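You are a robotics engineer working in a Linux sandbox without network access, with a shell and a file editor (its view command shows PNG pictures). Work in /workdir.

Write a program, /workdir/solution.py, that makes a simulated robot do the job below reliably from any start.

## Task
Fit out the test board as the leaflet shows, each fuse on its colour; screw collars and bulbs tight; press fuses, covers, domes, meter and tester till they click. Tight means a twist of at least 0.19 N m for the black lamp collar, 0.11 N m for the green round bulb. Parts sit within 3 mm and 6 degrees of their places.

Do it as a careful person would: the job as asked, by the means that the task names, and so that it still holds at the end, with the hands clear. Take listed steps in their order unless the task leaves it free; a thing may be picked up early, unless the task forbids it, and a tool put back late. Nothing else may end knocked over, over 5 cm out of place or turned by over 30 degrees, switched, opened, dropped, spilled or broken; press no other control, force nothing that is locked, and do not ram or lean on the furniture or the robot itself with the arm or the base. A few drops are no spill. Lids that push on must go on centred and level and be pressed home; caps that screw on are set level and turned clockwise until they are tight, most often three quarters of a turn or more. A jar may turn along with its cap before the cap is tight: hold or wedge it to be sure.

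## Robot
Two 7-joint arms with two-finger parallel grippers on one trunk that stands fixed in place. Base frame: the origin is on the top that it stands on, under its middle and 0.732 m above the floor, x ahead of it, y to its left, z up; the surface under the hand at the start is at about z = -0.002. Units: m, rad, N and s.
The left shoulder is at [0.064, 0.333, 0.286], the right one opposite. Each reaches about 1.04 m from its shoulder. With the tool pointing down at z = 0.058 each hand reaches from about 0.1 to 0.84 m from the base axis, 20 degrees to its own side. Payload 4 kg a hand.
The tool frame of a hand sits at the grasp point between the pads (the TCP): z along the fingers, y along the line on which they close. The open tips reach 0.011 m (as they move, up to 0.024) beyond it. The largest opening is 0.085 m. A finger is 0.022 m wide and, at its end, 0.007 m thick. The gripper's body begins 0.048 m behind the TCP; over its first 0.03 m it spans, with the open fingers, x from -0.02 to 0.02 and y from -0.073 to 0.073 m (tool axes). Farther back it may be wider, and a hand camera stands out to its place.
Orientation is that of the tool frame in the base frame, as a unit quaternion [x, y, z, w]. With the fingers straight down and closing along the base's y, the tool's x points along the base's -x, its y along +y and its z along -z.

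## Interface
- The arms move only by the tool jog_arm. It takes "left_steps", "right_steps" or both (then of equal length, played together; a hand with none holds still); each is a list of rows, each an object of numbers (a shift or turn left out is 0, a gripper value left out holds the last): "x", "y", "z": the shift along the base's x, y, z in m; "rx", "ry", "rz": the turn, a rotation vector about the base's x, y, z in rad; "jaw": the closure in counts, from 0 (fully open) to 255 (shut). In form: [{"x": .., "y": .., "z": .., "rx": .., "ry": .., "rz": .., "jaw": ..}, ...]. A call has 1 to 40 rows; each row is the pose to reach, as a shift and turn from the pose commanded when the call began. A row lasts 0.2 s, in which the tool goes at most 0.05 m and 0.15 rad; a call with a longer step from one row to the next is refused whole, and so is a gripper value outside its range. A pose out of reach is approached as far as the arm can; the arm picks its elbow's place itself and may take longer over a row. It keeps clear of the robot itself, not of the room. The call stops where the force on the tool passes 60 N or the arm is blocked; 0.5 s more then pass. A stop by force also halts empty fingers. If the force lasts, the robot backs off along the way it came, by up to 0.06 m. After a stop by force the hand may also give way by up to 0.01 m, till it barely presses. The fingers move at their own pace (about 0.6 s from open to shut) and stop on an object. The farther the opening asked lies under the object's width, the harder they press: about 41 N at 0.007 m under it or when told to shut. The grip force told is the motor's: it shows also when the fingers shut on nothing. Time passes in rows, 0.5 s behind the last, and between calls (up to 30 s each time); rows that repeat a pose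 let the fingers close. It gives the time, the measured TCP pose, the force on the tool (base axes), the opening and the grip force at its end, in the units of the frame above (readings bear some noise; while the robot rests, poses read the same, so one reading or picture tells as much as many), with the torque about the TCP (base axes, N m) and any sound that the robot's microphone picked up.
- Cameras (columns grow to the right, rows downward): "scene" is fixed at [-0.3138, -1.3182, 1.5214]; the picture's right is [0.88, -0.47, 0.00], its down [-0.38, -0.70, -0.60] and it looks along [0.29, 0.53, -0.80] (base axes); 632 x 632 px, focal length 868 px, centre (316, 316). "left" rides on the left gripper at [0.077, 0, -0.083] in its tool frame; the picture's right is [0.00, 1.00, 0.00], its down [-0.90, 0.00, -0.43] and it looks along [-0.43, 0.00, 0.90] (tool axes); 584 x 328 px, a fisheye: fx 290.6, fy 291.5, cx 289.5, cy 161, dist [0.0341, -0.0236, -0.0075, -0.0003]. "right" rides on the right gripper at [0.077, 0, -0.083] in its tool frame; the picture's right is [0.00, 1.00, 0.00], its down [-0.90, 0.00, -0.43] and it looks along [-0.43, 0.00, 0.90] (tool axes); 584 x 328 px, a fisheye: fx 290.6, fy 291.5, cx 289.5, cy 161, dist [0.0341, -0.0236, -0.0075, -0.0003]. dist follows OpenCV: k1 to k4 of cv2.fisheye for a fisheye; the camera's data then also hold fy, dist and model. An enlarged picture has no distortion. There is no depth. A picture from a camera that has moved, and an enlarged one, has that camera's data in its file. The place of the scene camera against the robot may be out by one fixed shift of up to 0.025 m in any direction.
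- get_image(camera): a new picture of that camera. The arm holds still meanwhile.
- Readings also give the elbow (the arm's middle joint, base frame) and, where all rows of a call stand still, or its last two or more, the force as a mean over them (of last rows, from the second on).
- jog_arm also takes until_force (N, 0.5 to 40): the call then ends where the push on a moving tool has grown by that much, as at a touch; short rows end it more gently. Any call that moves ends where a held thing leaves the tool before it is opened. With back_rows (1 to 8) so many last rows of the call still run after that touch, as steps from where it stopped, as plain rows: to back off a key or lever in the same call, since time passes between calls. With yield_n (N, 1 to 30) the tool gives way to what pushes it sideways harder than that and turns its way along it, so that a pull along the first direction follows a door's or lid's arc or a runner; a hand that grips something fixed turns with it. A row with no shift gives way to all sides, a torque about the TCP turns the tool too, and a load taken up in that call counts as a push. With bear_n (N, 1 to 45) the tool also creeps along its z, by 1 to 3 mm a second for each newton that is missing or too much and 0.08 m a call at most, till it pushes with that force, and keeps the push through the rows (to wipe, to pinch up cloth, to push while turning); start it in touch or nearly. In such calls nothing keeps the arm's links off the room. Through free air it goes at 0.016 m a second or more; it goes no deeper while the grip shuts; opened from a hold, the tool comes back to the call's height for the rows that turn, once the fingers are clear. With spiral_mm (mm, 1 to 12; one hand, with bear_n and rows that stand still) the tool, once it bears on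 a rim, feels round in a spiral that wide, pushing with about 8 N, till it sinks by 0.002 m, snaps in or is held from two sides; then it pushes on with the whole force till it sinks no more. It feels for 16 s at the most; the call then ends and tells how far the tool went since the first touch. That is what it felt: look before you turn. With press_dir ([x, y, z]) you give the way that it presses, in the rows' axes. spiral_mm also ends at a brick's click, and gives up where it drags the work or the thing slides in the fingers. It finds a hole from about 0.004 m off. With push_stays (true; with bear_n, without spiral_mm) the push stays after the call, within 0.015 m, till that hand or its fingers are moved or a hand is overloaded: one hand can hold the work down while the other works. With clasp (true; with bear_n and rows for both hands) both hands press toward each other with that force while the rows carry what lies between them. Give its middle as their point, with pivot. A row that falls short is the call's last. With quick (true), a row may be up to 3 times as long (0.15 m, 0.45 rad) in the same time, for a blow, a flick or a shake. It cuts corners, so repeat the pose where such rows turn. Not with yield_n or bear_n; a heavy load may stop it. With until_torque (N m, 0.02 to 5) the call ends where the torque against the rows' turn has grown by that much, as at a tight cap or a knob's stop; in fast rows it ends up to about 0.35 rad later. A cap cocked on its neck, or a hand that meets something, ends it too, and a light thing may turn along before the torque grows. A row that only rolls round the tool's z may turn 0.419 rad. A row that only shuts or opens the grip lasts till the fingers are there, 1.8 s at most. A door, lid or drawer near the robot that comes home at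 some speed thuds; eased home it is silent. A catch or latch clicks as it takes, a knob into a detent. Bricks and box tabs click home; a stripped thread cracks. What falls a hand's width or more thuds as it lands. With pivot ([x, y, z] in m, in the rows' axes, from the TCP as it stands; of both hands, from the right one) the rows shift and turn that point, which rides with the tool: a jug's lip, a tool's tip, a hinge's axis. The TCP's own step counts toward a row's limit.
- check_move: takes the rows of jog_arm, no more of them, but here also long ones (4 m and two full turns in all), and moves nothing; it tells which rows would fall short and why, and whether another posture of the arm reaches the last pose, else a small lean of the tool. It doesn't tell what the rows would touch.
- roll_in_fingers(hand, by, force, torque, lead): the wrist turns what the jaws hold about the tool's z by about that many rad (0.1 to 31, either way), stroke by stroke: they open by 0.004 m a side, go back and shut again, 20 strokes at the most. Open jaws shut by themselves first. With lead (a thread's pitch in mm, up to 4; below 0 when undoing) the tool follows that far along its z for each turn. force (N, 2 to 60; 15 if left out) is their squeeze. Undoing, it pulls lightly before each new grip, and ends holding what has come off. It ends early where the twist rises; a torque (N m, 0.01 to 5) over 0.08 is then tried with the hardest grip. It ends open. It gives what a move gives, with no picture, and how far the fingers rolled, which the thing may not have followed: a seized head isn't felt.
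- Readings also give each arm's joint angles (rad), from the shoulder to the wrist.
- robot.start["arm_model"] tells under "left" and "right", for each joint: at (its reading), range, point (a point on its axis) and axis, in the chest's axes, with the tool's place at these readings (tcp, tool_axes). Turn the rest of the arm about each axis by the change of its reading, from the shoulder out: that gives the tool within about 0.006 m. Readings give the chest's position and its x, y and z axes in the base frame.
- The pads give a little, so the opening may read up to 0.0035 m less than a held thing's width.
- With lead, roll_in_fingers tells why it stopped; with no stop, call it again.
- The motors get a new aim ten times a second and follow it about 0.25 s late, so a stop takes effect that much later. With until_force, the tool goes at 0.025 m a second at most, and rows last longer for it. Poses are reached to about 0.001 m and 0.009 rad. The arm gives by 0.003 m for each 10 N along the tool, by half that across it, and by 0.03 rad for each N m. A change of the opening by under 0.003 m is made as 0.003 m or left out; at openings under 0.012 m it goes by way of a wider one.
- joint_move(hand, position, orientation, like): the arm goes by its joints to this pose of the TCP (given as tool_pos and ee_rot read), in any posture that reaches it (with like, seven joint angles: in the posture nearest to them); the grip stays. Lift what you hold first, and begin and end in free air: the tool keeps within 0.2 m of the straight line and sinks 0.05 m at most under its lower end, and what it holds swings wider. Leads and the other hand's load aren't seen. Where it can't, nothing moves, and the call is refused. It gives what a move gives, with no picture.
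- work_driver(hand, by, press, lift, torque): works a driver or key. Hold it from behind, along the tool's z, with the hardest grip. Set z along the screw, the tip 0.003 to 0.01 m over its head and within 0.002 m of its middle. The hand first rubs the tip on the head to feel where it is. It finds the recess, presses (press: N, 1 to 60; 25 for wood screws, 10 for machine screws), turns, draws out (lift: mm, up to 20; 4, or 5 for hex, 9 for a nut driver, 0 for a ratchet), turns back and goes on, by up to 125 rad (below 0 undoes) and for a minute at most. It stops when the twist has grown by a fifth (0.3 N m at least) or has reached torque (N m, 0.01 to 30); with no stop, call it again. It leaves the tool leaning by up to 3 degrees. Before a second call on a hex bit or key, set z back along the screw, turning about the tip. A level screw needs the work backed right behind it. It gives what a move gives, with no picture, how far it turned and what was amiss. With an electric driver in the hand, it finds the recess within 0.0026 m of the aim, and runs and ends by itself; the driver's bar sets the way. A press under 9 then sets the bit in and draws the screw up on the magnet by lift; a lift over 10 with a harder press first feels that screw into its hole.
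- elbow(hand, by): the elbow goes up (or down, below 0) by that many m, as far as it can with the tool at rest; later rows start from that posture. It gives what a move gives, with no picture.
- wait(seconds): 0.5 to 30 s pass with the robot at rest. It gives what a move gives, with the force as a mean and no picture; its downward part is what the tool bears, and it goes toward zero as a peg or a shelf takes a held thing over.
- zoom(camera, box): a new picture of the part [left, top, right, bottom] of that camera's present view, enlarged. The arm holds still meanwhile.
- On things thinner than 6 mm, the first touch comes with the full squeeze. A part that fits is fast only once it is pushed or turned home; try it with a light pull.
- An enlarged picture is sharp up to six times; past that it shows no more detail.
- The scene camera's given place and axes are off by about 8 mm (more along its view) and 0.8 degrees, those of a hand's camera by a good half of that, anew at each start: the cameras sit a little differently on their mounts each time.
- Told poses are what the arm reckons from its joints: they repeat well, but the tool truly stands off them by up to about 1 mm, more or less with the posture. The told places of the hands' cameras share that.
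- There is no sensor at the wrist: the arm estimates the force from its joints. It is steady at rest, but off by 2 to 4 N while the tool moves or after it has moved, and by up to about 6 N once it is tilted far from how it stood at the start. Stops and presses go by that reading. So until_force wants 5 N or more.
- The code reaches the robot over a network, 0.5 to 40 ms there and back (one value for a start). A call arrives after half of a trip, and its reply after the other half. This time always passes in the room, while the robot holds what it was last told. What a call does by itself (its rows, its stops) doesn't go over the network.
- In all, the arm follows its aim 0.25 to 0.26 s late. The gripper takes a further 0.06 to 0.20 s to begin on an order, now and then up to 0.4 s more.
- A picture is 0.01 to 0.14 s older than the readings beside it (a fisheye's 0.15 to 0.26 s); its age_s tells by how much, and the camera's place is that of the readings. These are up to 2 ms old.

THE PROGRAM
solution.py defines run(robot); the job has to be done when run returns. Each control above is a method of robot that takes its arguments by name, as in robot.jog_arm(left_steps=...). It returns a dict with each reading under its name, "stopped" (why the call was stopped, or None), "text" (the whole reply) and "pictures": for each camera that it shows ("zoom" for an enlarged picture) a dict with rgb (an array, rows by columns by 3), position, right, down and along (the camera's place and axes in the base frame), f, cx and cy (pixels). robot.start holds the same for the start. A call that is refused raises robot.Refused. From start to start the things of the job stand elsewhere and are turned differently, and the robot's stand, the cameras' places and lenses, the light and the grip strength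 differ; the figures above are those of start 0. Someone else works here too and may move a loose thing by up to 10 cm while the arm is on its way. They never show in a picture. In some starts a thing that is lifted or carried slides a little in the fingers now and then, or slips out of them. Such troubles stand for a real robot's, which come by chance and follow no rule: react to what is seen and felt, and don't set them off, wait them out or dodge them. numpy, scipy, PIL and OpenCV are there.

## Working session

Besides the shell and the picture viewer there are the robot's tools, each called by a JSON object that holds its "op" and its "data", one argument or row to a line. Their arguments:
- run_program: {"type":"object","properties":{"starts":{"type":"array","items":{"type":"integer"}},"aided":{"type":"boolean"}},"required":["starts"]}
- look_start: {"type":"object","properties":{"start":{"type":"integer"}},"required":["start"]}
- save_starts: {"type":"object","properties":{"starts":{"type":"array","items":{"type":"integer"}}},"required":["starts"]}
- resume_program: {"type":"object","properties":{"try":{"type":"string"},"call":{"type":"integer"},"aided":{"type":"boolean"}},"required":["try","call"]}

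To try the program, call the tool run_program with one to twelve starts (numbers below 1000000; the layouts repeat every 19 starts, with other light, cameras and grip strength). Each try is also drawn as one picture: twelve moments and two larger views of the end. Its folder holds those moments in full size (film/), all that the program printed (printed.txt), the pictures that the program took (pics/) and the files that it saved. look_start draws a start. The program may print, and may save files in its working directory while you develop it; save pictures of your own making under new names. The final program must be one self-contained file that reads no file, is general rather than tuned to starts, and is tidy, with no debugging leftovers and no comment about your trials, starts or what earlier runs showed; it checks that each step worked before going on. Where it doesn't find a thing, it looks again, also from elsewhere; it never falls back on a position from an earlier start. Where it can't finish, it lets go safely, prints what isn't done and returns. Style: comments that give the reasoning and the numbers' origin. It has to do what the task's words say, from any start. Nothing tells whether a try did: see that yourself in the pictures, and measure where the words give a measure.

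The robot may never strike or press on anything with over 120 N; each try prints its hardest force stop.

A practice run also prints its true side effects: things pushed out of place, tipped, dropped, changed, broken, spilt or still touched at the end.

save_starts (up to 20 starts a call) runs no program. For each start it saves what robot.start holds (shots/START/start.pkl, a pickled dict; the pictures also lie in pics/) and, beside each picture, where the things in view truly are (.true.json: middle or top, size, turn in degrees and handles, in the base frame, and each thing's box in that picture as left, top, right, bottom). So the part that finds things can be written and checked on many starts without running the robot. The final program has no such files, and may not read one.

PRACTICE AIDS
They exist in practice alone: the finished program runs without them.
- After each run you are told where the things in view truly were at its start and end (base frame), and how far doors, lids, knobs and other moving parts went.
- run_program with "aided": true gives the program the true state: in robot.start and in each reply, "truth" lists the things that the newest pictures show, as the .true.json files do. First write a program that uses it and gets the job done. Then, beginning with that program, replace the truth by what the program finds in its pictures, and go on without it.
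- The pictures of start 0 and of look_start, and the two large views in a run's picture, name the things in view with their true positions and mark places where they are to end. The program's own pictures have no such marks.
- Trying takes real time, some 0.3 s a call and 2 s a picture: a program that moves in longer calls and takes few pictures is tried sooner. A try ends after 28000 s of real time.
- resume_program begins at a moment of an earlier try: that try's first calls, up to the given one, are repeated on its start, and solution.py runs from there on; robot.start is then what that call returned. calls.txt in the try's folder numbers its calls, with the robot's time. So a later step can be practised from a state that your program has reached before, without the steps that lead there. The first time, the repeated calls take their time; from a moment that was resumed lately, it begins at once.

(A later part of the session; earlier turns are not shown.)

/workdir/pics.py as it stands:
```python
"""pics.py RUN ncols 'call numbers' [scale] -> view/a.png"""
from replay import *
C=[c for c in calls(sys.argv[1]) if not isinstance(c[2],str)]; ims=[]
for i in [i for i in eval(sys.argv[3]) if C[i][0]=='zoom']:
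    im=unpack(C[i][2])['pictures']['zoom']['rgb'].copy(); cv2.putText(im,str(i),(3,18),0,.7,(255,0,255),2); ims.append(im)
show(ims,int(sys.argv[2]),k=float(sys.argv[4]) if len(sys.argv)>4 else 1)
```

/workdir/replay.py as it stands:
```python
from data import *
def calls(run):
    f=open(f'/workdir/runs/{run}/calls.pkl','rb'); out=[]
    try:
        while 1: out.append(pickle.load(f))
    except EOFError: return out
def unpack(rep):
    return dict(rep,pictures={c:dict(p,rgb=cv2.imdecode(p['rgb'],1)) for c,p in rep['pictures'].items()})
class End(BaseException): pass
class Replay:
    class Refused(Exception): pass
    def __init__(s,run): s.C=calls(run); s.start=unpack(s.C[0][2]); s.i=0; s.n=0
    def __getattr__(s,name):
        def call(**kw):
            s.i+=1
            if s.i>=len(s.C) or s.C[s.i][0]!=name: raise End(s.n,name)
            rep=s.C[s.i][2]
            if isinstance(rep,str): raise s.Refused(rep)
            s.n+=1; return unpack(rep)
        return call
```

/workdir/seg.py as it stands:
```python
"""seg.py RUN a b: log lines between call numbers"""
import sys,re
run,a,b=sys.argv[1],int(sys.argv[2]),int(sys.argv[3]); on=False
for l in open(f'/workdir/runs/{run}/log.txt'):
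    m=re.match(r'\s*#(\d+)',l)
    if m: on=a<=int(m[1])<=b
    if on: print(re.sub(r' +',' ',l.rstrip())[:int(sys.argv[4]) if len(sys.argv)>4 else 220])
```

```bash
cd /workdir && cat src/40_arm.py src/50_world.py src/60_moves.py
```

```text
# ----------------------------------------------------------------------------
# One arm with its fingers and camera
# ----------------------------------------------------------------------------

class Setback(Exception):
    """A step did not go as planned; the message says how."""


def expect_free(reply):
    if reply["stopped"]:
        raise Setback(f"a move was cut short: {reply['stopped']}")


TOUCH = 8.0  # N; clear of the 2 to 6 N by which the force reading is off
MOST_BEAR = 45  # N; the most that bear_n takes
GIVE = 0.3 * MM  # how far the arm gives for each newton along the tool


class Arm:
    def __init__(self, robot, hand):
        self.robot, self.hand = robot, hand
        self.lens = robot.start["pictures"][hand]
        self.mount_error = np.eye(4)  # the camera's true pose in its told frame
        # Parked, it stands high and out to its own side, where the other arm never goes.
        side = np.sign(SHOULDER[hand][1])
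        self.park_pose = frame(SHOULDER[hand] + (0, 0.37 * side, 0.12)) @ pointing(-side * np.pi / 2)
        self.park_joints = posture(hand, self.park_pose)[0]
        self.clicked = False  # whether a catch was heard to take, and not to let go again
        self.note(robot.start)

    def note(self, reply):
        def reading(name):
            return np.array(reply[f"{self.hand}_{name}"], float)

        self.pose = self.aim = frame(reading("tool_pos"), Rotation.from_quat(reading("ee_rot")).as_matrix())
        self.joints, self.opening = reading("joint angles"), float(reading("grip_width"))
        for sound in re.findall("snap|click|pop", reply.get("heard") or ""):
            self.clicked = sound != "pop"
        return reply

    def note_aim(self, aim):
        """Rows count from the commanded pose, off which the tool stands by a random half millimetre."""
        if np.all(np.abs(step_between(aim, self.pose)) < [2.5 * MM] * 3 + [0.02] * 3):
            self.aim = aim

    @property
    def parked(self):
        return np.abs(self.joints - self.park_joints).max() < 0.5 and apart(self.pose, self.park_pose) < 0.02

    def bodies(self):
        return [Body(hand_shape(round(self.opening / MM)), self.pose), *links(self.hand, self.joints)]

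    def jog(self, poses, opening=None, **options):
        rows, start = [], self.aim
        for pose in poses:
            spin = Rotation.from_matrix(pose[:3, :3] @ start[:3, :3].T).as_rotvec()
            step = np.r_[pose[:3, 3] - start[:3, 3], spin].round(5)
            rows.append(dict(zip(("x", "y", "z", "rx", "ry", "rz"), step.tolist())))
            if opening is not None:
                rows[-1]["jaw"] = round(255 * float(np.clip(1 - opening / FULLY_OPEN, 0, 1)))
        reply = self.note(self.robot.jog_arm(**{f"{self.hand}_steps": rows}, **options))
        aim, way = poses[-1], step_between(start, poses[-1])
        if reply["stopped"]:  # then the commanded pose lies on the way, as far along as the tool got
            aim = nudged(start, way * (step_between(start, self.pose)[:3] @ way[:3]) / (way[:3] @ way[:3] + 1e-9))
        if "bear_n" in options:  # then it lies under the tool by what the arm gives
            aim = raised(aim, self.pose[2, 3] - aim[2, 3] - GIVE * options["bear_n"])
        self.note_aim(aim)
        return reply

    def rows_to(self, goal, speed):
        """Poses along a straight way. The last is repeated, as the arm lags and a picture is older still."""
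        step = step_between(self.aim, goal)
        rows = int(max(np.linalg.norm(step[:3]) / (0.2 * speed), np.linalg.norm(step[3:]) / 0.12)) + 1
        return [nudged(self.aim, step * part) for part in (*np.linspace(0, 1, min(rows, 38) + 1)[1:], 1, 1)]

    def line(self, goal):
        expect_free(self.jog(self.rows_to(goal, 0.12)))

    def creep(self, goal):
        """Go slowly toward a pose. Tells whether a touch stopped the hand."""
        return bool(self.jog(self.rows_to(goal, 0.025), until_force=TOUCH)["stopped"])

    def bear_down(self, force):
        self.jog([self.aim] * 10, bear_n=min(force, MOST_BEAR), press_dir=(0, 0, -1))
        if force > MOST_BEAR and not self.clicked:  # the arm's spring gives the rest
            self.jog(self.rows_to(raised(self.aim, (MOST_BEAR - force) * GIVE), 0.004))

    def fingers(self, opening):
        self.jog([self.aim] * 2, opening)

    def roll(self, torque):
        """Screw down what stands between the fingers, by a turn more than a collar's two turns of 2 mm each.

        Tells whether it took this torque.
        """
        reply = self.robot.roll_in_fingers(hand=self.hand, by=20, force=20, torque=torque, lead=2)
        return "torque" in (self.note(reply)["stopped"] or "")

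    def swing(self, joints, pose=None, halvings=3):
        """Go by the joints to a posture. joint_move declines some long swings with a load, which are cut up."""
        pose = arm_frames(self.hand, joints)[2] if pose is None else pose
        try:
            expect_free(self.note(self.robot.joint_move(
                hand=self.hand, position=pose[:3, 3].tolist(), like=joints.tolist(),
                orientation=Rotation.from_matrix(pose[:3, :3]).as_quat().tolist())))
            self.note_aim(pose)
        except self.robot.Refused:
            if halvings:
                self.swing((self.joints + joints) / 2, None, halvings - 1)
                self.swing(joints, pose, halvings - 1)
            else:
                self.line(pose)

    def picture(self, target, radius):
        """An enlarged picture of what lies within about this radius of a point."""
        x, y, depth = carry(inverse(self.pose @ CAMERA @ self.mount_error), target)
        slopes = np.array([(x - radius, y), (x + radius, y)]) / max(depth, 0.05)
        size = np.linalg.norm(slopes, axis=1, keepdims=True)
        ends = self.lens["f"] * np.arctan(size) * slopes / size + (self.lens["cx"], self.lens["cy"])  # a fisheye
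        rows, columns = self.lens["rgb"].shape[:2]
        # The picture is the square round the box, so a flat box sets its middle and width. A box that has to
        # be moved into the frame grows by as much.
        row = np.clip(ends[:, 1].mean(), 6, rows - 6)
        left, right = ends[:, 0] + np.array([-1, 1]) * abs(row - ends[:, 1].mean())
        left = np.clip(left, 0, columns - 40)
        box = [left, row - 5, np.clip(right, left + 40, columns), row + 5]
        return self.robot.zoom(camera=self.hand, box=[int(side) for side in box])["pictures"]["zoom"]


# ----------------------------------------------------------------------------
# What is where, and how a hand can get at it
# ----------------------------------------------------------------------------

BOARD, RACK, LEAFLET = Shape(board_solids(), 2), Shape(rack_solids(), 2), Shape(leaflet_solids(), 6)
WALL, OTHER_WORK, PADS = Shape(wall_solids(), 12), Shape(other_work_solids(), 50), Shape(pad_solids(), 1)
HOVER = 0.07  # a lift that takes the tips, or a held part, over everything that lies on the bench
TALLEST = 0.05  # what lies on the bench is lower than this, and may have been moved
CELL = 4 * MM
Reach = namedtuple("Reach", "cost arm hold part_pose joints")  # the joints are those at the hover height


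class Part(Body):
    def __init__(self, kind, pose, askew=False):
        super().__init__(kind.shape, pose)
        self.kind, self.askew, self.fitted = kind, askew, False
        self.tries = Counter()  # per arm and per hold, so that what has failed is not just repeated
        self.arm = self.hold = self.in_hand = None  # who holds it, how, and its pose in that tool's frame


class World:
    def __init__(self, robot):
        self.arms = [Arm(robot, hand) for hand in HANDS]
        self.board = self.last_seen = None
        self.swivels = itertools.cycle((0, 0, 0, 1.5, -1.5, 0.7, -0.7))  # so that no search repeats an earlier one
        self.wall = Body(WALL, shift(0.52))  # till the real one is found, the hands stay this near
        self.bench = 0.0  # its height is within a centimetre of this till the board is found
        self.fixtures, self.parts = [Body(stand_shape(), np.eye(4)), self.wall], []
        self.steps = leaflet_steps(FUSES)

    def cells(self):
        """A grid over the work area: the bench's depth, and 0.6 m or so to each side of the board."""
        x, y = np.meshgrid(np.arange(-0.4, 0.425, CELL), np.arange(-0.605, 0.66, CELL), indexing="ij")
        return carry(self.board.pose, np.dstack([x, y, 0 * x]))

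    def covered(self, bodies):
        """Which cells lie under these bodies."""
        under = [body.hides(self.cells.reshape(-1, 3), body.middle + 10 * UP) for body in bodies]
        return np.any(under, 0).reshape(self.cells.shape[:2])

    def lacking(self):
        """The kinds of which fewer parts are known than the leaflet lists."""
        return [kind for kind in KINDS if sum(part.kind is kind for part in self.parts) < kind.count]

    def unfitted(self):
        """The kinds of which a part may still lie about."""
        return [kind for kind in KINDS if sum(part.kind is kind and part.fitted for part in self.parts) < kind.count]

    def loose(self):
        return [part for part in self.parts if not part.fitted and not part.arm]

    def low_fixtures(self):
        """What a part may come to lie on."""
        return [body for body in self.fixtures if body.shape in (BOARD, RACK)]

    def has_place_for(self, part):
        """Whether a part can rest so: on a seat of its own, or sunk into nothing and, if askew, leaning on something."""
        points, doubt = carry(part.pose, part.shape.spot), 8 * MM
        return (points[:, 2].min() > self.bench - doubt and self.room(part.middle[None], doubt) > 2 * MM
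                and (not part.askew or self.room(points, doubt) < doubt)
                or any(apart(self.board.pose @ seat.pose, part.pose) < 2 * doubt
                       for step in self.steps for seat in step if seat.kind is part.kind and not seat.part))

    def other(self, arm):
        return self.arms[1 - self.arms.index(arm)]

    def load(self, *arms):
        """The part that one of these arms holds, if any."""
        return next((part for part in self.parts if part.arm in arms), None)

    def view(self, arm, target, radius):
        if load := self.load(arm):
            load.pose = arm.pose @ load.in_hand
        blockers = arm.bodies() + self.other(arm).bodies() + self.fixtures + self.parts
        return View(arm.picture(target, radius), arm.mount_error, blockers)

    def room(self, points, limit, but=None, more=()):
        """How near the points come to anything that stands on the bench, up to limit."""
        low, high = points.min(0) - limit, points.max(0) + limit
        for body in [*self.fixtures, *self.parts, *more]:
            middle = body.middle
            if body is not but and np.linalg.norm(np.clip(middle, low, high) - middle) < body.shape.radius:
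                limit = min(limit, body.distance(points, max(limit, 0)))
        return limit

    def cramp(self, tool, hold, part, spare=1 * MM):
        """A cost for how closely things stand round a hand that is open over a part; inf if it has no room."""
        fingers, rest = (carry(tool, points) for points in hand_points(round(hold.opening / MM)))
        if fingers[:, 2].min() < self.bench + spare or rest[:, 2].min() < self.bench + 6 * spare:
            return np.inf
        cost = 0.0
        for points, least, ample in ((fingers, 2 * spare - 1 * MM, 6 * MM), (rest, 6 * spare, 30 * MM)):
            room = self.room(points, ample, part)
            if room < least:
                return np.inf
            cost += 1.5 * (1 - room / ample)
        return cost

    def reach(self, arm, hold, part, place, most=np.inf):
        """The easiest way for an arm to have this hold on a part at a place; None if all cost more than most."""
        options, best = [], None
        for pose in part.kind.alike(place) if most > 0 else ():
            tool = pose @ hold.pose
            slant = 3 * np.arccos(np.clip(-tool[2, 2], -1, 1)) + 6 * abs(tool[2, 1])
            if slant < min(most, 5.5) and tool[2, 2] < -0.3:
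                joints, cost = posture(arm.hand, raised(tool, HOVER))
                if joints is not None:
                    options.append(Reach(cost + slant + 0.1 * abs(joints[6]), arm, hold, pose, joints))
        for option in sorted(options, key=lambda option: option.cost):
            if option.cost >= most:
                break
            tool = option.part_pose @ hold.pose
            joints, cost = posture(arm.hand, tool, option.joints)
            if joints is not None and np.abs(joints - option.joints)[4:].max() < 0.8:
                cost += option.cost + self.cramp(tool, hold, part)
                if cost < most and self.can_come_down(option, joints, part):
                    best, most = option._replace(cost=cost), cost - 0.2
        return best

    def can_come_down(self, reach, low_joints, part):
        """Whether hand and arm have room from the hover height down, with the other arm parked."""
        other, tool = self.other(reach.arm), reach.part_pose @ reach.hold.pose
        forearm = np.vstack([carry(links(reach.arm.hand, joints)[1].pose, LINKS[1].spot)
                             for joints in (reach.joints, low_joints)])
        both = np.vstack([forearm, carry(raised(tool, HOVER), hand_points(round(FULLY_OPEN / MM))[1])])
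        return (self.room(forearm, 15 * MM) >= 15 * MM
                and all(link.distance(both, 15 * MM) >= 15 * MM for link in links(other.hand, other.park_joints))
                and all(self.cramp(raised(tool, HOVER * k / 3), reach.hold, part) < np.inf for k in (1, 2, 3)))

    def way_room(self, arm, start, end):
        """The least room, up to 25 mm, that hand, forearm and load have between two postures."""
        load, others, room = self.load(arm), self.other(arm).bodies(), 25 * MM
        riding = np.vstack(hand_points(round(arm.opening / MM)))[::3]
        if load:
            riding = np.vstack([riding, carry(load.in_hand, load.shape.spot[::10])])
        steps = np.linspace(start, end, int(np.abs(end - start).max() / 0.05) + 2)
        for joints in np.vstack([steps[k::4] for k in range(4)]):  # a blocked way shows early in coarse steps
            elbow, wrist, tool = arm_frames(arm.hand, joints)
            points = np.vstack([carry(tool, riding), carry(wrist @ shift(z=-FOREARM), LINKS[1].spot)])
            room = min(self.room(points, room, load, others), points[:, 2].min() - self.bench - TALLEST)
            if room <= 0:
                break
        return room

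    def route(self, arm, goal):
        """A clear way to a posture, as the postures to pass: straight, or else higher, or else by detours."""
        start = arm.joints
        needed = max(0.7 * min(self.way_room(arm, q, q) for q in (start, goal)), 1 * MM)

        def above(joints, height):
            return posture(arm.hand, raised(arm_frames(arm.hand, joints)[2], height), joints)[0]

        def clear(*way):
            return all(q is not None for q in way) and all(self.way_room(arm, *leg) >= needed for leg in zip(way, way[1:]))

        vias = [[]] + [[above(q, height) for q in ends]
                       for height in (0.05, 0.12, 0.25) for ends in ([start], [goal], [start, goal])]
        for via in vias:
            if clear(start, *via, goal):
                return [start, *via, goal]
        # Grow ways from both ends in turn, by ever wilder steps, till two of them can be joined.
        chance, these, those = np.random.default_rng(0), [[goal]], [[start]]
        for wildness in np.linspace(0.2, 0.9, 1000):
            these, those = those, these
            way = these[int(len(these) * chance.random() ** 2)]
            via = way[-1] + chance.random() * (those[0][0] - way[-1]) + wildness * chance.normal(size=7)
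            via = np.clip(via, 0.15 - JOINT_LIMIT, JOINT_LIMIT - 0.15)
            if via[3] > 0.3 and clear(way[-1], via):  # the elbow stays bent
                these.append([*way, via])
                rest = min(those, key=lambda other: np.linalg.norm(other[-1] - via))
                if clear(via, rest[-1]):
                    return (these[-1] + rest[::-1])[::1 if way[0] is start else -1]
        raise Setback("no clear way there")


# ----------------------------------------------------------------------------
# Getting about
# ----------------------------------------------------------------------------

OVERVIEW = 0.55  # from this height one picture takes in half of the work area


def draw_in(arm):
    """Bring a hand up and toward its shoulder, as it may start close to the wall or the leaflet."""
    outward = unit((arm.pose[:3, 3] - SHOULDER[arm.hand]) * (1, 1, 0))
    arm.line(frame(SHOULDER[arm.hand] + 0.33 * outward + 0.12 * UP, arm.pose[:3, :3]))


def stages(hand, start, end):
    """Postures that cut a swing into legs which joint_move takes as they are, by half its limits."""
    path = np.array([arm_frames(hand, joints)[2][:3, 3] for joints in np.linspace(start, end, 9)])
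    bulge = np.linalg.norm(path - np.linspace(path[0], path[-1], 9), axis=1).max()
    if bulge < 0.1 and path[:, 2].min() > path[[0, -1], 2].min() - 0.025:
        return [end]
    return stages(hand, start, (start + end) / 2) + stages(hand, (start + end) / 2, end)


def swing_to(world, arm, joints, pose):
    way = world.route(arm, joints)
    vias = sum((stages(arm.hand, *leg) for leg in zip(way, way[1:])), [])
    for via, following in zip(vias, vias[1:]):
        arm.swing(via)
        if np.abs(arm.joints - via).max() > 0.3 and world.way_room(arm, arm.joints, following) <= 0:
            raise Setback("the arm has taken another posture than planned")
    arm.swing(joints, pose)


def park(world, arm):
    if not arm.parked:
        swing_to(world, arm, arm.park_joints, arm.park_pose)


def travel(world, arm, joints, pose):
    park(world, world.other(arm))
    swing_to(world, arm, joints, pose)


def go_look(world, arm, target, distance, lean=CAMERA_LEAN, swivel=0.0):
    """Aim a hand's camera at a point from about this distance, tool lean and turn about the vertical."""
    outward = np.arctan2(*(target - SHOULDER[arm.hand])[1::-1])
    options = []
    for more_lean, more_swivel, stretch in itertools.product(
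            np.arange(-30, 76, 15) * DEG, np.arange(-180, 180, 30) * DEG, (1, 1.3, 1.7)):
        pose = pointing(outward + np.pi + swivel + more_swivel, lean + more_lean)
        pose[:3, 3] = target - carry(pose @ CAMERA, (0, 0, distance * stretch))
        joints, cost = posture(arm.hand, pose, arm.joints)
        if joints is not None:
            options.append((cost + 2 * abs(more_lean) + abs(more_swivel) + 2 * stretch, joints, pose))
    for _, joints, pose in sorted(options, key=lambda option: option[0]):
        eye, spot = carry(pose, CAMERA[:3, 3]), target[None] + 0.02 * UP
        hidden = any(body.hides(spot, eye)[0] for body in world.fixtures if body is not world.board)
        if not hidden and world.way_room(arm, joints, joints) > 20 * MM:
            return travel(world, arm, joints, pose)
    raise Setback("no place to look from")


def look_at(world, target, distance, swivel):
    """Look down on a point with the arm that gets there more easily, and return that arm."""
    first, second = sorted(world.arms, key=lambda arm: np.linalg.norm(target - SHOULDER[arm.hand]) + 0.1 * arm.parked)
    with suppress(Setback):
        go_look(world, first, target, distance, swivel=swivel)
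        return first
    go_look(world, second, target, distance, swivel=swivel)
    return second
```

```bash
cd /workdir && python3 seg.py 026_start155 135 280 200
```

```text
 #135 245.8 jog_arm r {'rows': 5, 'dz': 70.0} [ 216.4 -466.1 128.5] F [0.0, 2.4, 0.9] Tz 0.04 w 0.0 28.9
CHECKPOINT 135 cpu 31 real 343
== fuse cover right lean 0 cost 0.15 0.21 to [-52. 34.]
 #136 248.5 jog_arm r {'rows': 2, 'dz': 0.0} [ 216.4 -466.1 128.4] F [0.1, 2.3, 1.0] Tz 0.04 w 46.5 0.1
 #137 253.2 joint_move r {} [ 422.6 -123. 96.2] F [-0.5, 0.4, -0.2] Tz 0.07 w 46.5 0.3
 #138 zoom r
 #139 zoom r
 identify 0 fuse cover 0.34 [347.86 -21.77 10.39]
 identify 1 None 0.0 [347.86 -21.77 10.39]
 identify 2 None 0.0 [347.86 -21.77 10.39]
 #140 zoom r
 identify 0 lamp holder 0.18 [284.9 5.15 10.39]
 identify 1 None 0.0 [284.9 5.15 10.39]
 identify 2 None 0.0 [284.9 5.15 10.39]
 #141 zoom r
 identify 0 fuse cover 0.35 [350.83 14.2 10.39]
 identify 1 None 0.0 [350.83 14.2 10.39]
 identify 2 None 0.0 [350.83 14.2 10.39]
 #142 zoom r
 identify 0 fuse cover 0.28 [311.3 -26. 10.39]
 identify 1 None 0.0 [311.3 -26. 10.39]
 identify 2 None 0.0 [311.3 -26. 10.39]
 #143 zoom r
 identify 0 meter 0.26 [384.13 -21.14 10.39]
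 identify 1 None 0.0 [384.13 -21.14 10.39]
 identify 2 None 0.0 [384.13 -21.14 10.39]
 #144 zoom r
 settle 0.93 [ 423.6 -124.07 7.76]
 #145 259.8 jog_arm r {'until_force': 8.0, 'rows': 10, 'dz': -35.2} [ 423.5 -124.2 60.2] F [-0.8, 0.4, 0.0] Tz 0.02 w 46.5 0.1
 #146 zoom r
 settle 0.9 [ 423.54 -123.95 7.71]
 #147 262.4 jog_arm r {'until_force': 8.0, 'rows': 10, 'dz': -35.0} [ 423.3 -124.2 24.6] F [-0.9, 0.3, 0.2] Tz 0.04 w 46.5 0.0
 #148 264.0 jog_arm r {'rows': 2, 'dz': 0.0} [ 423.4 -123.9 25.4] F [-0.8, 0.6, 0.4] Tz 0.04 w 36.1 36.5
 #149 265.5 jog_arm r {'rows': 5, 'dz': 70.0} [ 423.4 -124.3 95. ] F [-1.4, -0.4, -1.7] Tz 0.01 w 36.1 37.0
 #150 269.7 joint_move r {} [ 400.9 -418.5 110.6] F [-1.2, 1.1, 0.3] Tz -0.01 w 36.1 36.8
 #151 273.8 joint_move r {} [ 208.4 -571.9 120.1] F [0.1, 0.2, -0.5] Tz -0.05 w 36.1 36.5
 #152 zoom r
 in hand 0.9 [ 0.2 0.27 -0.8 0.74 -5.24 0.81]
 board 0.91 [ 0.02 -0.04 -0.24]
 #153 275.3 jog_arm r {'rows': 4, 'dz': -40.4} [ 208.4 -572.1 79.2] F [0.5, 1.0, 1.7] Tz 0.14 w 36.1 36.3
 #154 zoom r
 in hand 0.93 [ 0.01 -0.05 -0.63 -1.6 1.14 -1.18]
 board 0.91 [ 0.01 -0.38 -0.14]
 #155 277.7 jog_arm r {'until_force': 8.0, 'rows': 9, 'dz': -31.1} [ 207.9 -572.8 49.6] F [-1.9, 1.6, 6.5] Tz -0.07 w 36.1 37.1
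 lowered [-0.25 -0.28 -0.43]
 #156 280.2 jog_arm r {'bear_n': 22, 'rows': 10, 'dz': 0.0} [ 208.2 -572.9 49.3] F [-2.5, 5.3, 20.7] Tz 0.3 w 36.1 36.5
 #157 282.7 jog_arm r {'bear_n': 32, 'rows': 10, 'dz': 0.0} [ 208.3 -572.5 48.8] F [-4.2, 4.9, 30.9] Tz 0.28 w 36.1 36.3
 #158 285.3 jog_arm r {'bear_n': 6, 'rows': 10, 'dz': 0.0} [ 208.2 -572. 48.7] F [-1.6, 1.0, 3.7] Tz 0.03 w 36.1 36.5
SETBACK this cover belongs on another fuse
CHECKPOINT 158 cpu 37 real 403
 #159 286.2 jog_arm r {'rows': 2, 'dz': 0.0} [ 208.1 -572. 48.7] F [-2.2, 1.3, 5.3] Tz 0.06 w 36.1 36.1
 #160 287.7 jog_arm r {'rows': 5, 'dz': 70.0} [ 207.9 -572.1 117.5] F [0.3, 1.3, -0.5] Tz -0.05 w 36.1 36.9
== fuse cover right lean 0 cost 0 0.04 to None
 #161 291.2 joint_move r {} [ -52.8 -709.7 95.9] F [0.2, 0.3, 0.7] Tz -0.07 w 36.1 37.2
 #162 zoom r
 in hand 0.74 [-0.04 -0.07 0.16 -1.44 5.94 -0.06]
 #163 293.1 jog_arm r {'rows': 4, 'dz': -40.8} [ -52.3 -710.3 54.9] F [0.5, -0.1, 0.7] Tz -0.08 w 36.1 36.5
 #164 295.4 jog_arm r {'until_force': 8.0, 'rows': 9, 'dz': -31.0} [ -52. -709.9 24.7] F [-0.3, 0.3, 0.3] Tz -0.01 w 36.1 36.6
 #165 296.5 jog_arm r {'rows': 2, 'dz': 0.0} [ -52. -709.9 24.6] F [-0.5, 0.1, -0.1] Tz -0.02 w 46.0 0.1
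 #166 298.0 jog_arm r {'rows': 5, 'dz': 70.0} [ -52. -710. 94.8] F [-0.7, -0.9, -0.3] Tz -0.07 w 46.0 0.0
 #167 zoom r
CHECKPOINT 167 cpu 38 real 423
== fuse cover right lean 0 cost 0.53 0.08 to [-52. 92.]
 #168 300.2 jog_arm r {'rows': 2, 'dz': 0.0} [ -52. -709.8 94.5] F [-0.7, -0.9, -0.5] Tz -0.06 w 46.0 0.0
 #169 301.1 joint_move r {} [ -52.1 -710. 105.4] F [-1.2, 0.0, -1.3] Tz -0.06 w 46.0 0.2
 #170 zoom r
 #171 zoom r
 settle 0.99 [ -52.04 -709.72 7.89]
 #172 303.8 jog_arm r {'until_force': 8.0, 'rows': 10, 'dz': -35.1} [ -51.8 -710. 70.4] F [0.3, -0.8, 0.1] Tz -0.02 w 46.0 0.0
 #173 zoom r
 settle 0.98 [ -51.94 -709.7 7.72]
 #174 306.3 jog_arm r {'until_force': 8.0, 'rows': 10, 'dz': -35.2} [ -51.9 -709.4 35.5] F [-0.1, -0.3, -0.1] Tz -0.01 w 46.0 0.0
 #175 307.6 jog_arm r {'rows': 2, 'dz': 0.0} [ -51.9 -709.4 35.7] F [-0.5, -0.1, 0.1] Tz -0.02 w 36.1 36.9
 #176 309.1 jog_arm r {'rows': 5, 'dz': 70.0} [ -51.8 -709.2 105.7] F [-1.3, 0.0, -1.7] Tz -0.01 w 0.0 19.7 stopped in row 5 (right hand): the held thing left the tool
SETBACK a move was cut short: stopped in row 5 (right hand): the held thing left the tool; the commanded pose is now the measured one
CHECKPOINT 176 cpu 40 real 437
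 #177 310.0 jog_arm r {'rows': 2, 'dz': 0.0} [ -51.9 -709.2 105.7] F [-1.2, 0.0, -1.7] Tz -0.01 w 0.0 20.0
NOTE lost fuse cover [ -51.9 -709.2 105.7]
hunt 0 [-296. -125. 0.] ['fuse cover']
 #178 315.8 joint_move r {} [ -15.6 -699.7 434.5] F [0.6, -0.2, -0.9] Tz 0.03 w 0.0 20.4
 #179 zoom r
 #180 zoom r
 identify 0 None 0.0 [ 19.62 -735.36 10.39]
 identify 1 None 0.0 [ 19.62 -735.36 10.39]
 identify 2 None 0.0 [ 19.62 -735.36 10.39]
hunt 1 [-200. -97. 0.] ['fuse cover']
 #181 324.7 joint_move r {} [ 2.9 -659.5 409. ] F [0.2, 0.6, 0.0] Tz 0.0 w 0.0 20.3
 #182 329.2 joint_move r {} [ 29.2 -664.7 434.2] F [0.8, -1.8, 0.1] Tz 0.07 w 0.0 20.2
 #183 zoom r
 #184 zoom r
 identify 0 fuse cover 0.86 [ 32.1 -716.45 10.39]
FOUND fuse cover [ 31.88 -712.51 8.04] 0 False
== fuse cover right lean 0 cost 0.17 0.21 to [-52. 34.]
 #185 333.0 jog_arm r {'rows': 2, 'dz': 0.0} [ 29.1 -664.6 434.2] F [0.8, -1.9, 0.2] Tz 0.08 w 46.0 0.0
 #186 337.6 joint_move r {} [ 32.2 -712.2 95.7] F [0.6, 0.6, 1.2] Tz 0.1 w 46.0 0.0
 #187 zoom r
 #188 zoom r
 settle 0.86 [ 32.53 -713. 8.08]
 #189 340.1 jog_arm r {'until_force': 8.0, 'rows': 9, 'dz': -35.0} [ 32.7 -712.8 60.2] F [-0.4, -1.0, 1.2] Tz 0.06 w 46.0 0.1
 #190 zoom r
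 settle 0.86 [ 32.26 -712.9 8.19]
 #191 342.5 jog_arm r {'until_force': 8.0, 'rows': 9, 'dz': -34.9} [ 32.7 -713. 25.6] F [-1.3, 0.3, 0.5] Tz 0.07 w 46.0 0.1
 #192 344.1 jog_arm r {'rows': 2, 'dz': 0.0} [ 32.7 -713.1 25.8] F [-1.1, 0.1, 0.9] Tz 0.06 w 36.1 36.5
 #193 345.6 jog_arm r {'rows': 5, 'dz': 70.0} [ 32.4 -712.6 96. ] F [-2.0, -0.6, -1.7] Tz -0.07 w 36.1 37.0
 #194 349.5 joint_move r {} [ 207.9 -572.4 119.6] F [0.1, -2.4, -0.1] Tz -0.01 w 36.1 37.2
 #195 zoom r
 in hand 0.83 [-0.02 -0.16 -0. -4.31 -8.38 5.12]
 board 0.92 [ 0.03 -0.24 -0.3 ]
 #196 351.0 jog_arm r {'rows': 4, 'dz': -41.3} [ 208.3 -572.3 78.1] F [-0.5, 0.6, 0.5] Tz -0.06 w 36.1 36.4
 #197 zoom r
 in hand 0.82 [ 0.17 0.06 0.13 -4.8 -1.1 4.44]
 board 0.91 [-0.03 -0.08 -0.01]
 #198 352.4 jog_arm r {'until_force': 8.0, 'rows': 9, 'dz': -30.8} [ 207.5 -572.3 72.9] F [-0.8, 1.5, 0.3] Tz 0.14 w 36.1 36.8 stopped in row 4 (right hand): touch
 lowered [-0.76 0.05 23.5 ]
 #199 353.5 jog_arm r {'rows': 3, 'dz': 5.5} [ 209.1 -572.1 77.7] F [-2.4, 0.9, -1.8] Tz 0.16 w 36.1 36.6
 #200 zoom r
 in hand 0.82 [ 0.46 0.05 0.13 -6.18 -3.08 2.67]
 board 0.91 [-0.36 -0.13 -0.09]
 #201 354.8 jog_arm r {'until_force': 8.0, 'rows': 9, 'dz': -31.1} [ 208.4 -571.8 72.9] F [-1.7, -0.3, 0.7] Tz 0.0 w 36.1 36.5 stopped in row 3 (right hand): touch
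 lowered [ 0.16 0.61 23.58]
 #202 355.9 jog_arm r {'rows': 3, 'dz': 5.4} [ 208.4 -572.1 78.2] F [-0.8, -0.9, -0.5] Tz -0.13 w 36.1 36.3
 #203 zoom r
 in hand 0.86 [ 0.24 -0.26 0.06 -7.56 -4.89 2.26]
 board 0.91 [-0.39 -0.21 -0.08]
 #204 357.3 jog_arm r {'until_force': 8.0, 'rows': 9, 'dz': -30.9} [ 208.8 -572.5 72.7] F [0.2, -0.3, 1.2] Tz 0.06 w 36.1 37.0 stopped in row 3 (right hand): touch
 lowered [ 0.8 -0.32 23.3 ]
 #205 358.4 jog_arm r {'rows': 3, 'dz': 5.7} [ 208.3 -572.1 78.5] F [0.1, -0.8, -1.2] Tz 0.05 w 36.1 36.8
 #206 zoom r
 in hand 0.85 [ 0.29 -0.09 0.01 -7.01 -7.28 2.41]
 board 0.91 [-0.34 -0.24 -0.23]
 #207 359.8 jog_arm r {'until_force': 8.0, 'rows': 9, 'dz': -31.1} [ 207.9 -571.6 72.7] F [0.9, 0.7, 1.3] Tz -0.02 w 36.1 36.7 stopped in row 3 (right hand): touch
 lowered [-0.18 0.77 23.4 ]
 #208 360.9 jog_arm r {'rows': 3, 'dz': 5.6} [ 208.3 -572. 78.4] F [0.6, 0.7, 0.2] Tz -0.02 w 36.1 36.6
SETBACK the fuse cover does not go in
CHECKPOINT 208 cpu 48 real 509
 #209 361.8 jog_arm r {'rows': 2, 'dz': 0.0} [ 208.3 -572. 78.3] F [0.7, 0.6, 0.3] Tz -0.01 w 36.1 36.7
 #210 363.3 jog_arm r {'rows': 5, 'dz': 70.0} [ 208.3 -571.9 148.2] F [1.0, 0.7, 0.6] Tz 0.06 w 36.1 37.2
== fuse cover right lean 1 cost 0 0.1 to None
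 #211 366.9 joint_move r {} [ -52.5 -711.1 95.6] F [0.0, -0.5, 0.3] Tz 0.03 w 36.1 37.2
 #212 zoom r
 in hand 0.73 [ 1.53 0.22 -1.23 -5.12 -53.94 -4.17]
 #213 368.7 jog_arm r {'rows': 4, 'dz': -38.8} [ -52.7 -711.7 56.5] F [-0.1, -0.6, -0.1] Tz -0.17 w 36.1 36.6
 #214 371.0 jog_arm r {'until_force': 8.0, 'rows': 9, 'dz': -31.0} [ -52.6 -711.3 27.1] F [-0.8, 1.3, 4.7] Tz 0.0 w 36.1 36.8
 #215 372.1 jog_arm r {'rows': 2, 'dz': 0.0} [ -52.5 -711.3 26.2] F [-1.1, 0.4, 1.7] Tz 0.0 w 46.0 0.0
 #216 373.6 jog_arm r {'rows': 5, 'dz': 70.0} [ -52.1 -711.8 95.8] F [-0.4, 0.4, 0.0] Tz -0.07 w 46.0 0.1
 #217 zoom r
CHECKPOINT 217 cpu 50 real 528
== fuse cover right lean 0 cost 0.51 0.09 to [-52. 34.]
 #218 375.9 jog_arm r {'rows': 2, 'dz': 0.0} [ -52.1 -711.7 95.6] F [-0.4, 0.3, 0.0] Tz -0.06 w 46.0 0.0
 #219 379.1 joint_move r {} [ 264.2 -581.5 103.3] F [0.8, -0.3, 0.8] Tz -0.04 w 46.0 0.1
 #220 382.2 joint_move r {} [ 304.4 -309.8 105.9] F [-0.2, 0.7, -1.5] Tz 0.07 w 46.0 0.1
 #221 zoom r
 #222 zoom r
 settle 0.92 [ 304.92 -310.98 7.78]
 #223 384.8 jog_arm r {'until_force': 8.0, 'rows': 10, 'dz': -35.2} [ 304.6 -310.9 70.3] F [1.5, -0.2, 0.5] Tz 0.04 w 46.0 0.1
 #224 zoom r
 settle 0.93 [ 305.05 -310.79 7.78]
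 #225 387.2 jog_arm r {'until_force': 8.0, 'rows': 9, 'dz': -35.0} [ 305.3 -310.5 35.3] F [0.3, -1.1, -0.6] Tz 0.08 w 46.0 0.1
 #226 388.5 jog_arm r {'rows': 2, 'dz': 0.0} [ 305.5 -310.5 35.4] F [0.4, -1.1, -0.6] Tz 0.09 w 36.1 36.9
 #227 390.0 jog_arm r {'rows': 5, 'dz': 70.0} [ 305.1 -311.2 105.4] F [-1.3, 1.3, -0.3] Tz -0.08 w 36.1 36.3
 #228 393.5 joint_move r {} [ 207.7 -572. 129.1] F [0.0, 1.2, -1.5] Tz -0.02 w 36.1 36.6
 #229 zoom r
 in hand 0.89 [ 0.37 0.07 -0.13 -4.79 -0.97 -1.09]
 board 0.91 [-0. -0.09 0.01]
 #230 395.0 jog_arm r {'rows': 4, 'dz': -40.8} [ 208. -571.9 88.2] F [-0.7, -1.0, -0.1] Tz 0.09 w 36.1 36.7
 #231 zoom r
 in hand 0.97 [ 0.13 0.02 0.11 -5.38 1.35 -0.02]
 board 0.91 [ 0.03 -0.28 -0.06]
 #232 397.4 jog_arm r {'until_force': 8.0, 'rows': 9, 'dz': -31.3} [ 208.6 -572.7 59.3] F [1.4, -0.4, 2.2] Tz 0.01 w 36.1 36.9 stopped in row 8 (right hand): touch
 lowered [ 0.31 -0.2 -0.08]
 #233 399.9 jog_arm r {'bear_n': 22, 'rows': 10, 'dz': 0.0} [ 208.7 -573. 59. ] F [0.4, 0.6, 17.6] Tz -0.13 w 36.1 36.4
 #234 402.4 jog_arm r {'bear_n': 32, 'rows': 10, 'dz': 0.0} [ 208.6 -573.1 58.5] F [-2.3, 3.2, 30.8] Tz 0.1 w 36.1 37.0
 #235 404.9 jog_arm r {'bear_n': 6, 'rows': 10, 'dz': 0.0} [ 208.5 -573.8 58.8] F [0.2, 0.6, 9.2] Tz 0.16 w 36.1 37.1
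SETBACK this cover belongs on another fuse
CHECKPOINT 235 cpu 52 real 574
 #236 405.8 jog_arm r {'rows': 2, 'dz': 0.0} [ 208.7 -574.1 58.8] F [0.8, -0.4, 8.3] Tz 0.03 w 36.1 36.3
 #237 407.4 jog_arm r {'rows': 5, 'dz': 70.0} [ 208.4 -573.1 126.9] F [0.0, -0.1, -1.2] Tz -0.01 w 36.1 36.5
== fuse cover right lean 0 cost 0 0.13 to [-52. 92.]
 #238 408.5 joint_move r {} [ 213.4 -514.1 129.5] F [-0.6, -1.6, 0.1] Tz 0.0 w 36.1 37.3
 #239 zoom r
 in hand 0.92 [ 0.67 -0.05 0.63 -7.76 -5.74 -2.05]
 board 0.93 [ 0.13 0.51 -0.26]
 #240 410.0 jog_arm r {'rows': 4, 'dz': -41.8} [ 213.4 -514.1 87.4] F [-1.5, -1.0, 0.5] Tz 0.16 w 36.1 36.8
 #241 zoom r
 in hand 0.98 [ 0.51 0.17 0.84 -8.66 -2.76 -1.03]
 board 0.93 [-0.25 -0.06 -0.06]
 #242 412.3 jog_arm r {'until_force': 8.0, 'rows': 9, 'dz': -31.0} [ 213. -514. 58.4] F [-1.4, -0.9, 0.0] Tz -0.02 w 36.1 36.7 stopped in row 8 (right hand): touch
 lowered [-0.13 0.65 -0.24]
 #243 414.8 jog_arm r {'bear_n': 22, 'rows': 10, 'dz': 0.0} [ 213.1 -514. 58. ] F [-3.6, -0.3, 18.8] Tz -0.02 w 36.1 36.9
 #244 417.4 jog_arm r {'bear_n': 32, 'rows': 10, 'dz': 0.0} [ 213.2 -514.1 57.6] F [-4.2, 1.4, 31.5] Tz 0.24 w 36.1 37.1
 #245 419.9 jog_arm r {'bear_n': 6, 'rows': 10, 'dz': 0.0} [ 213.2 -514.3 57.5] F [-1.7, -0.2, 6.7] Tz 0.08 w 36.1 37.6
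SETBACK this cover belongs on another fuse
CHECKPOINT 245 cpu 52 real 599
 #246 420.8 jog_arm r {'rows': 2, 'dz': 0.0} [ 213. -514.2 57.5] F [-2.0, -0.2, 8.8] Tz 0.07 w 36.1 36.8
 #247 422.3 jog_arm r {'rows': 5, 'dz': 70.0} [ 213. -514.2 125.6] F [-0.7, 0.2, -0.9] Tz 0.1 w 36.1 37.0
== fuse cover right lean 1 cost 0 0.2 to None
 #248 426.9 joint_move r {} [ 432.3 -187.8 104.1] F [0.6, 0.5, 0.8] Tz -0.07 w 36.1 36.7
 #249 zoom r
 in hand 0.83 [ 0.65 -0. 1.41 -7.32 -0.71 0.22]
 #250 428.4 jog_arm r {'rows': 4, 'dz': -40.6} [ 432.4 -187.6 64.2] F [-1.4, 0.6, 0.9] Tz -0.04 w 36.1 36.5
 #251 430.7 jog_arm r {'until_force': 8.0, 'rows': 9, 'dz': -31.0} [ 432.9 -187.6 33.5] F [-2.2, -1.4, 1.3] Tz 0.09 w 36.1 36.7
 #252 431.8 jog_arm r {'rows': 2, 'dz': 0.0} [ 432.9 -187.6 33.4] F [-2.1, -1.3, 0.6] Tz 0.09 w 46.0 0.1
 #253 433.3 jog_arm r {'rows': 5, 'dz': 70.0} [ 432.8 -187.8 103.1] F [-2.3, 1.3, 0.5] Tz -0.03 w 46.0 0.0
 #254 zoom r
CHECKPOINT 254 cpu 53 real 618
== fuse cover right lean 0 cost 0.53 0.08 to [-52. 92.]
 #255 435.5 jog_arm r {'rows': 2, 'dz': 0.0} [ 432.7 -187.8 102.9] F [-2.3, 1.2, 0.6] Tz -0.02 w 46.0 0.1
 #256 439.0 joint_move r {} [ 351.4 -601.7 104.6] F [-0.2, -1.6, -1.3] Tz -0.08 w 46.0 0.1
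 #257 442.5 joint_move r {} [ -52.5 -710.4 105.5] F [-0.1, 1.3, 1.1] Tz 0.08 w 46.0 0.1
 #258 zoom r
 #259 zoom r
 settle 0.86 [ -52.38 -710.12 7.92]
 #260 445.2 jog_arm r {'until_force': 8.0, 'rows': 10, 'dz': -35.1} [ -52.3 -709.9 70.4] F [0.1, -1.4, 0.7] Tz 0.08 w 46.0 0.0
 #261 zoom r
 settle 0.86 [ -52.66 -709.98 8.02]
 #262 447.6 jog_arm r {'until_force': 8.0, 'rows': 9, 'dz': -34.9} [ -53.1 -710. 35.7] F [-0.3, -1.6, 0.2] Tz 0.16 w 46.0 0.1
 #263 448.7 jog_arm r {'rows': 2, 'dz': 0.0} [ -53.1 -710. 35.8] F [-0.6, -1.7, 0.6] Tz 0.2 w 36.1 37.0
 #264 450.2 jog_arm r {'rows': 5, 'dz': 70.0} [ -52.4 -709.6 106.2] F [-0.1, 0.3, -1.5] Tz -0.01 w 36.1 36.3
 #265 453.4 joint_move r {} [ 213. -514. 129.3] F [-0.9, -0.5, 1.1] Tz 0.0 w 36.1 36.5
 #266 zoom r
 in hand 0.82 [-0.06 0.22 -0.11 -0.63 4.2 -0.43]
 board 0.92 [-0.44 0.27 0.01]
 #267 454.9 jog_arm r {'rows': 4, 'dz': -40.9} [ 212.4 -513.9 88.7] F [-1.0, -0.6, 0.8] Tz 0.06 w 36.1 36.5
 #268 zoom r
 in hand 0.81 [-0.16 0.43 -0.03 -1.07 -2.4 0.64]
 board 0.93 [-0.2 -0.05 -0.41]
 #269 456.2 jog_arm r {'until_force': 8.0, 'rows': 9, 'dz': -31.5} [ 212.5 -513.9 82.8] F [-1.1, -0.7, 2.3] Tz 0.03 w 36.1 36.6 stopped in row 3 (right hand): touch
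 lowered [ 0.03 0.96 23.64]
 #270 457.3 jog_arm r {'rows': 3, 'dz': 5.3} [ 212.7 -514.9 88. ] F [-1.0, -0.6, 0.5] Tz 0.05 w 36.1 35.9
 #271 zoom r
 in hand 0.8 [-0.46 0.02 -0.08 -1.5 4.76 -0.21]
 board 0.92 [-0.33 -0.05 -0.69]
 #272 458.7 jog_arm r {'until_force': 8.0, 'rows': 9, 'dz': -31.2} [ 211.9 -514.4 82.8] F [-1.2, -0.2, 2.5] Tz 0.03 w 36.1 36.7 stopped in row 3 (right hand): touch
 lowered [-0.19 0.02 23.87]
 #273 459.8 jog_arm r {'rows': 3, 'dz': 5.1} [ 212. -514.5 87.8] F [-0.5, -0.2, 0.4] Tz 0.05 w 36.1 36.6
 #274 zoom r
 in hand 0.82 [-0.3 0.11 0.17 -2.14 2.01 0.54]
 board 0.92 [-0.41 -0.06 -0.36]
 #275 461.1 jog_arm r {'until_force': 8.0, 'rows': 9, 'dz': -30.9} [ 211.7 -514.2 82.8] F [-0.7, 0.2, 2.2] Tz -0.08 w 36.1 36.3 stopped in row 3 (right hand): touch
 lowered [-0.45 0.34 23.79]
 #276 462.2 jog_arm r {'rows': 3, 'dz': 5.2} [ 212.4 -514.6 87.5] F [0.3, 0.3, 1.0] Tz -0.25 w 36.1 36.9
 #277 zoom r
 in hand 0.83 [-0.4 0.19 0.49 -2.82 5.47 0.37]
 board 0.92 [-0.48 -0.11 -0.36]
 #278 463.5 jog_arm r {'until_force': 8.0, 'rows': 9, 'dz': -31.3} [ 212. -513.9 82.7] F [0.2, 0.3, 2.3] Tz -0.2 w 36.1 37.1 stopped in row 3 (right hand): touch
 lowered [ 0. 0.76 24.01]
 #279 464.6 jog_arm r {'rows': 3, 'dz': 5.0} [ 212. -514.4 87.6] F [0.7, -0.4, -1.1] Tz -0.15 w 36.1 36.9
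SETBACK the fuse cover does not go in
CHECKPOINT 279 cpu 56 real 658
 #280 465.6 jog_arm r {'rows': 2, 'dz': 0.0} [ 212. -514.3 87.5] F [0.7, -0.3, -1.1] Tz -0.14 w 36.1 37.3
```

```bash
cd /workdir && python3 pics.py 026_start155 3 "[171,173,184,188,190,197]" 0.8 && sed -n 1,200p src/15_things.py | grep -n -A12 "def cover_solids"
```

```text
45:def cover_solids():
46-    return [(block(span(0, 76), span(0, 36), (0, 31), 1.2), "white"),
47-            (lathe([(3, 31.2)], 26), "any"), (lathe([(3, 31.2)], -26), "any")]
48-
49-
50-def switch_solids():
51-    return [(lathe([(21.25, 0), (21.25, 14.5), (19.75, 16)]), "white"),
52-            (lathe([(6, 16), (6, 25), (5, 26)]), "any"),
53-            (lathe([(2.5, 26), (2.5, 35), (1.2, 39)]), "any"),
54-            (lathe([(3, 16.3)], y=14), "any"), (lathe([(3, 16.3)], y=-14), "any")]
55-
56-
57-def dome_solids():
```

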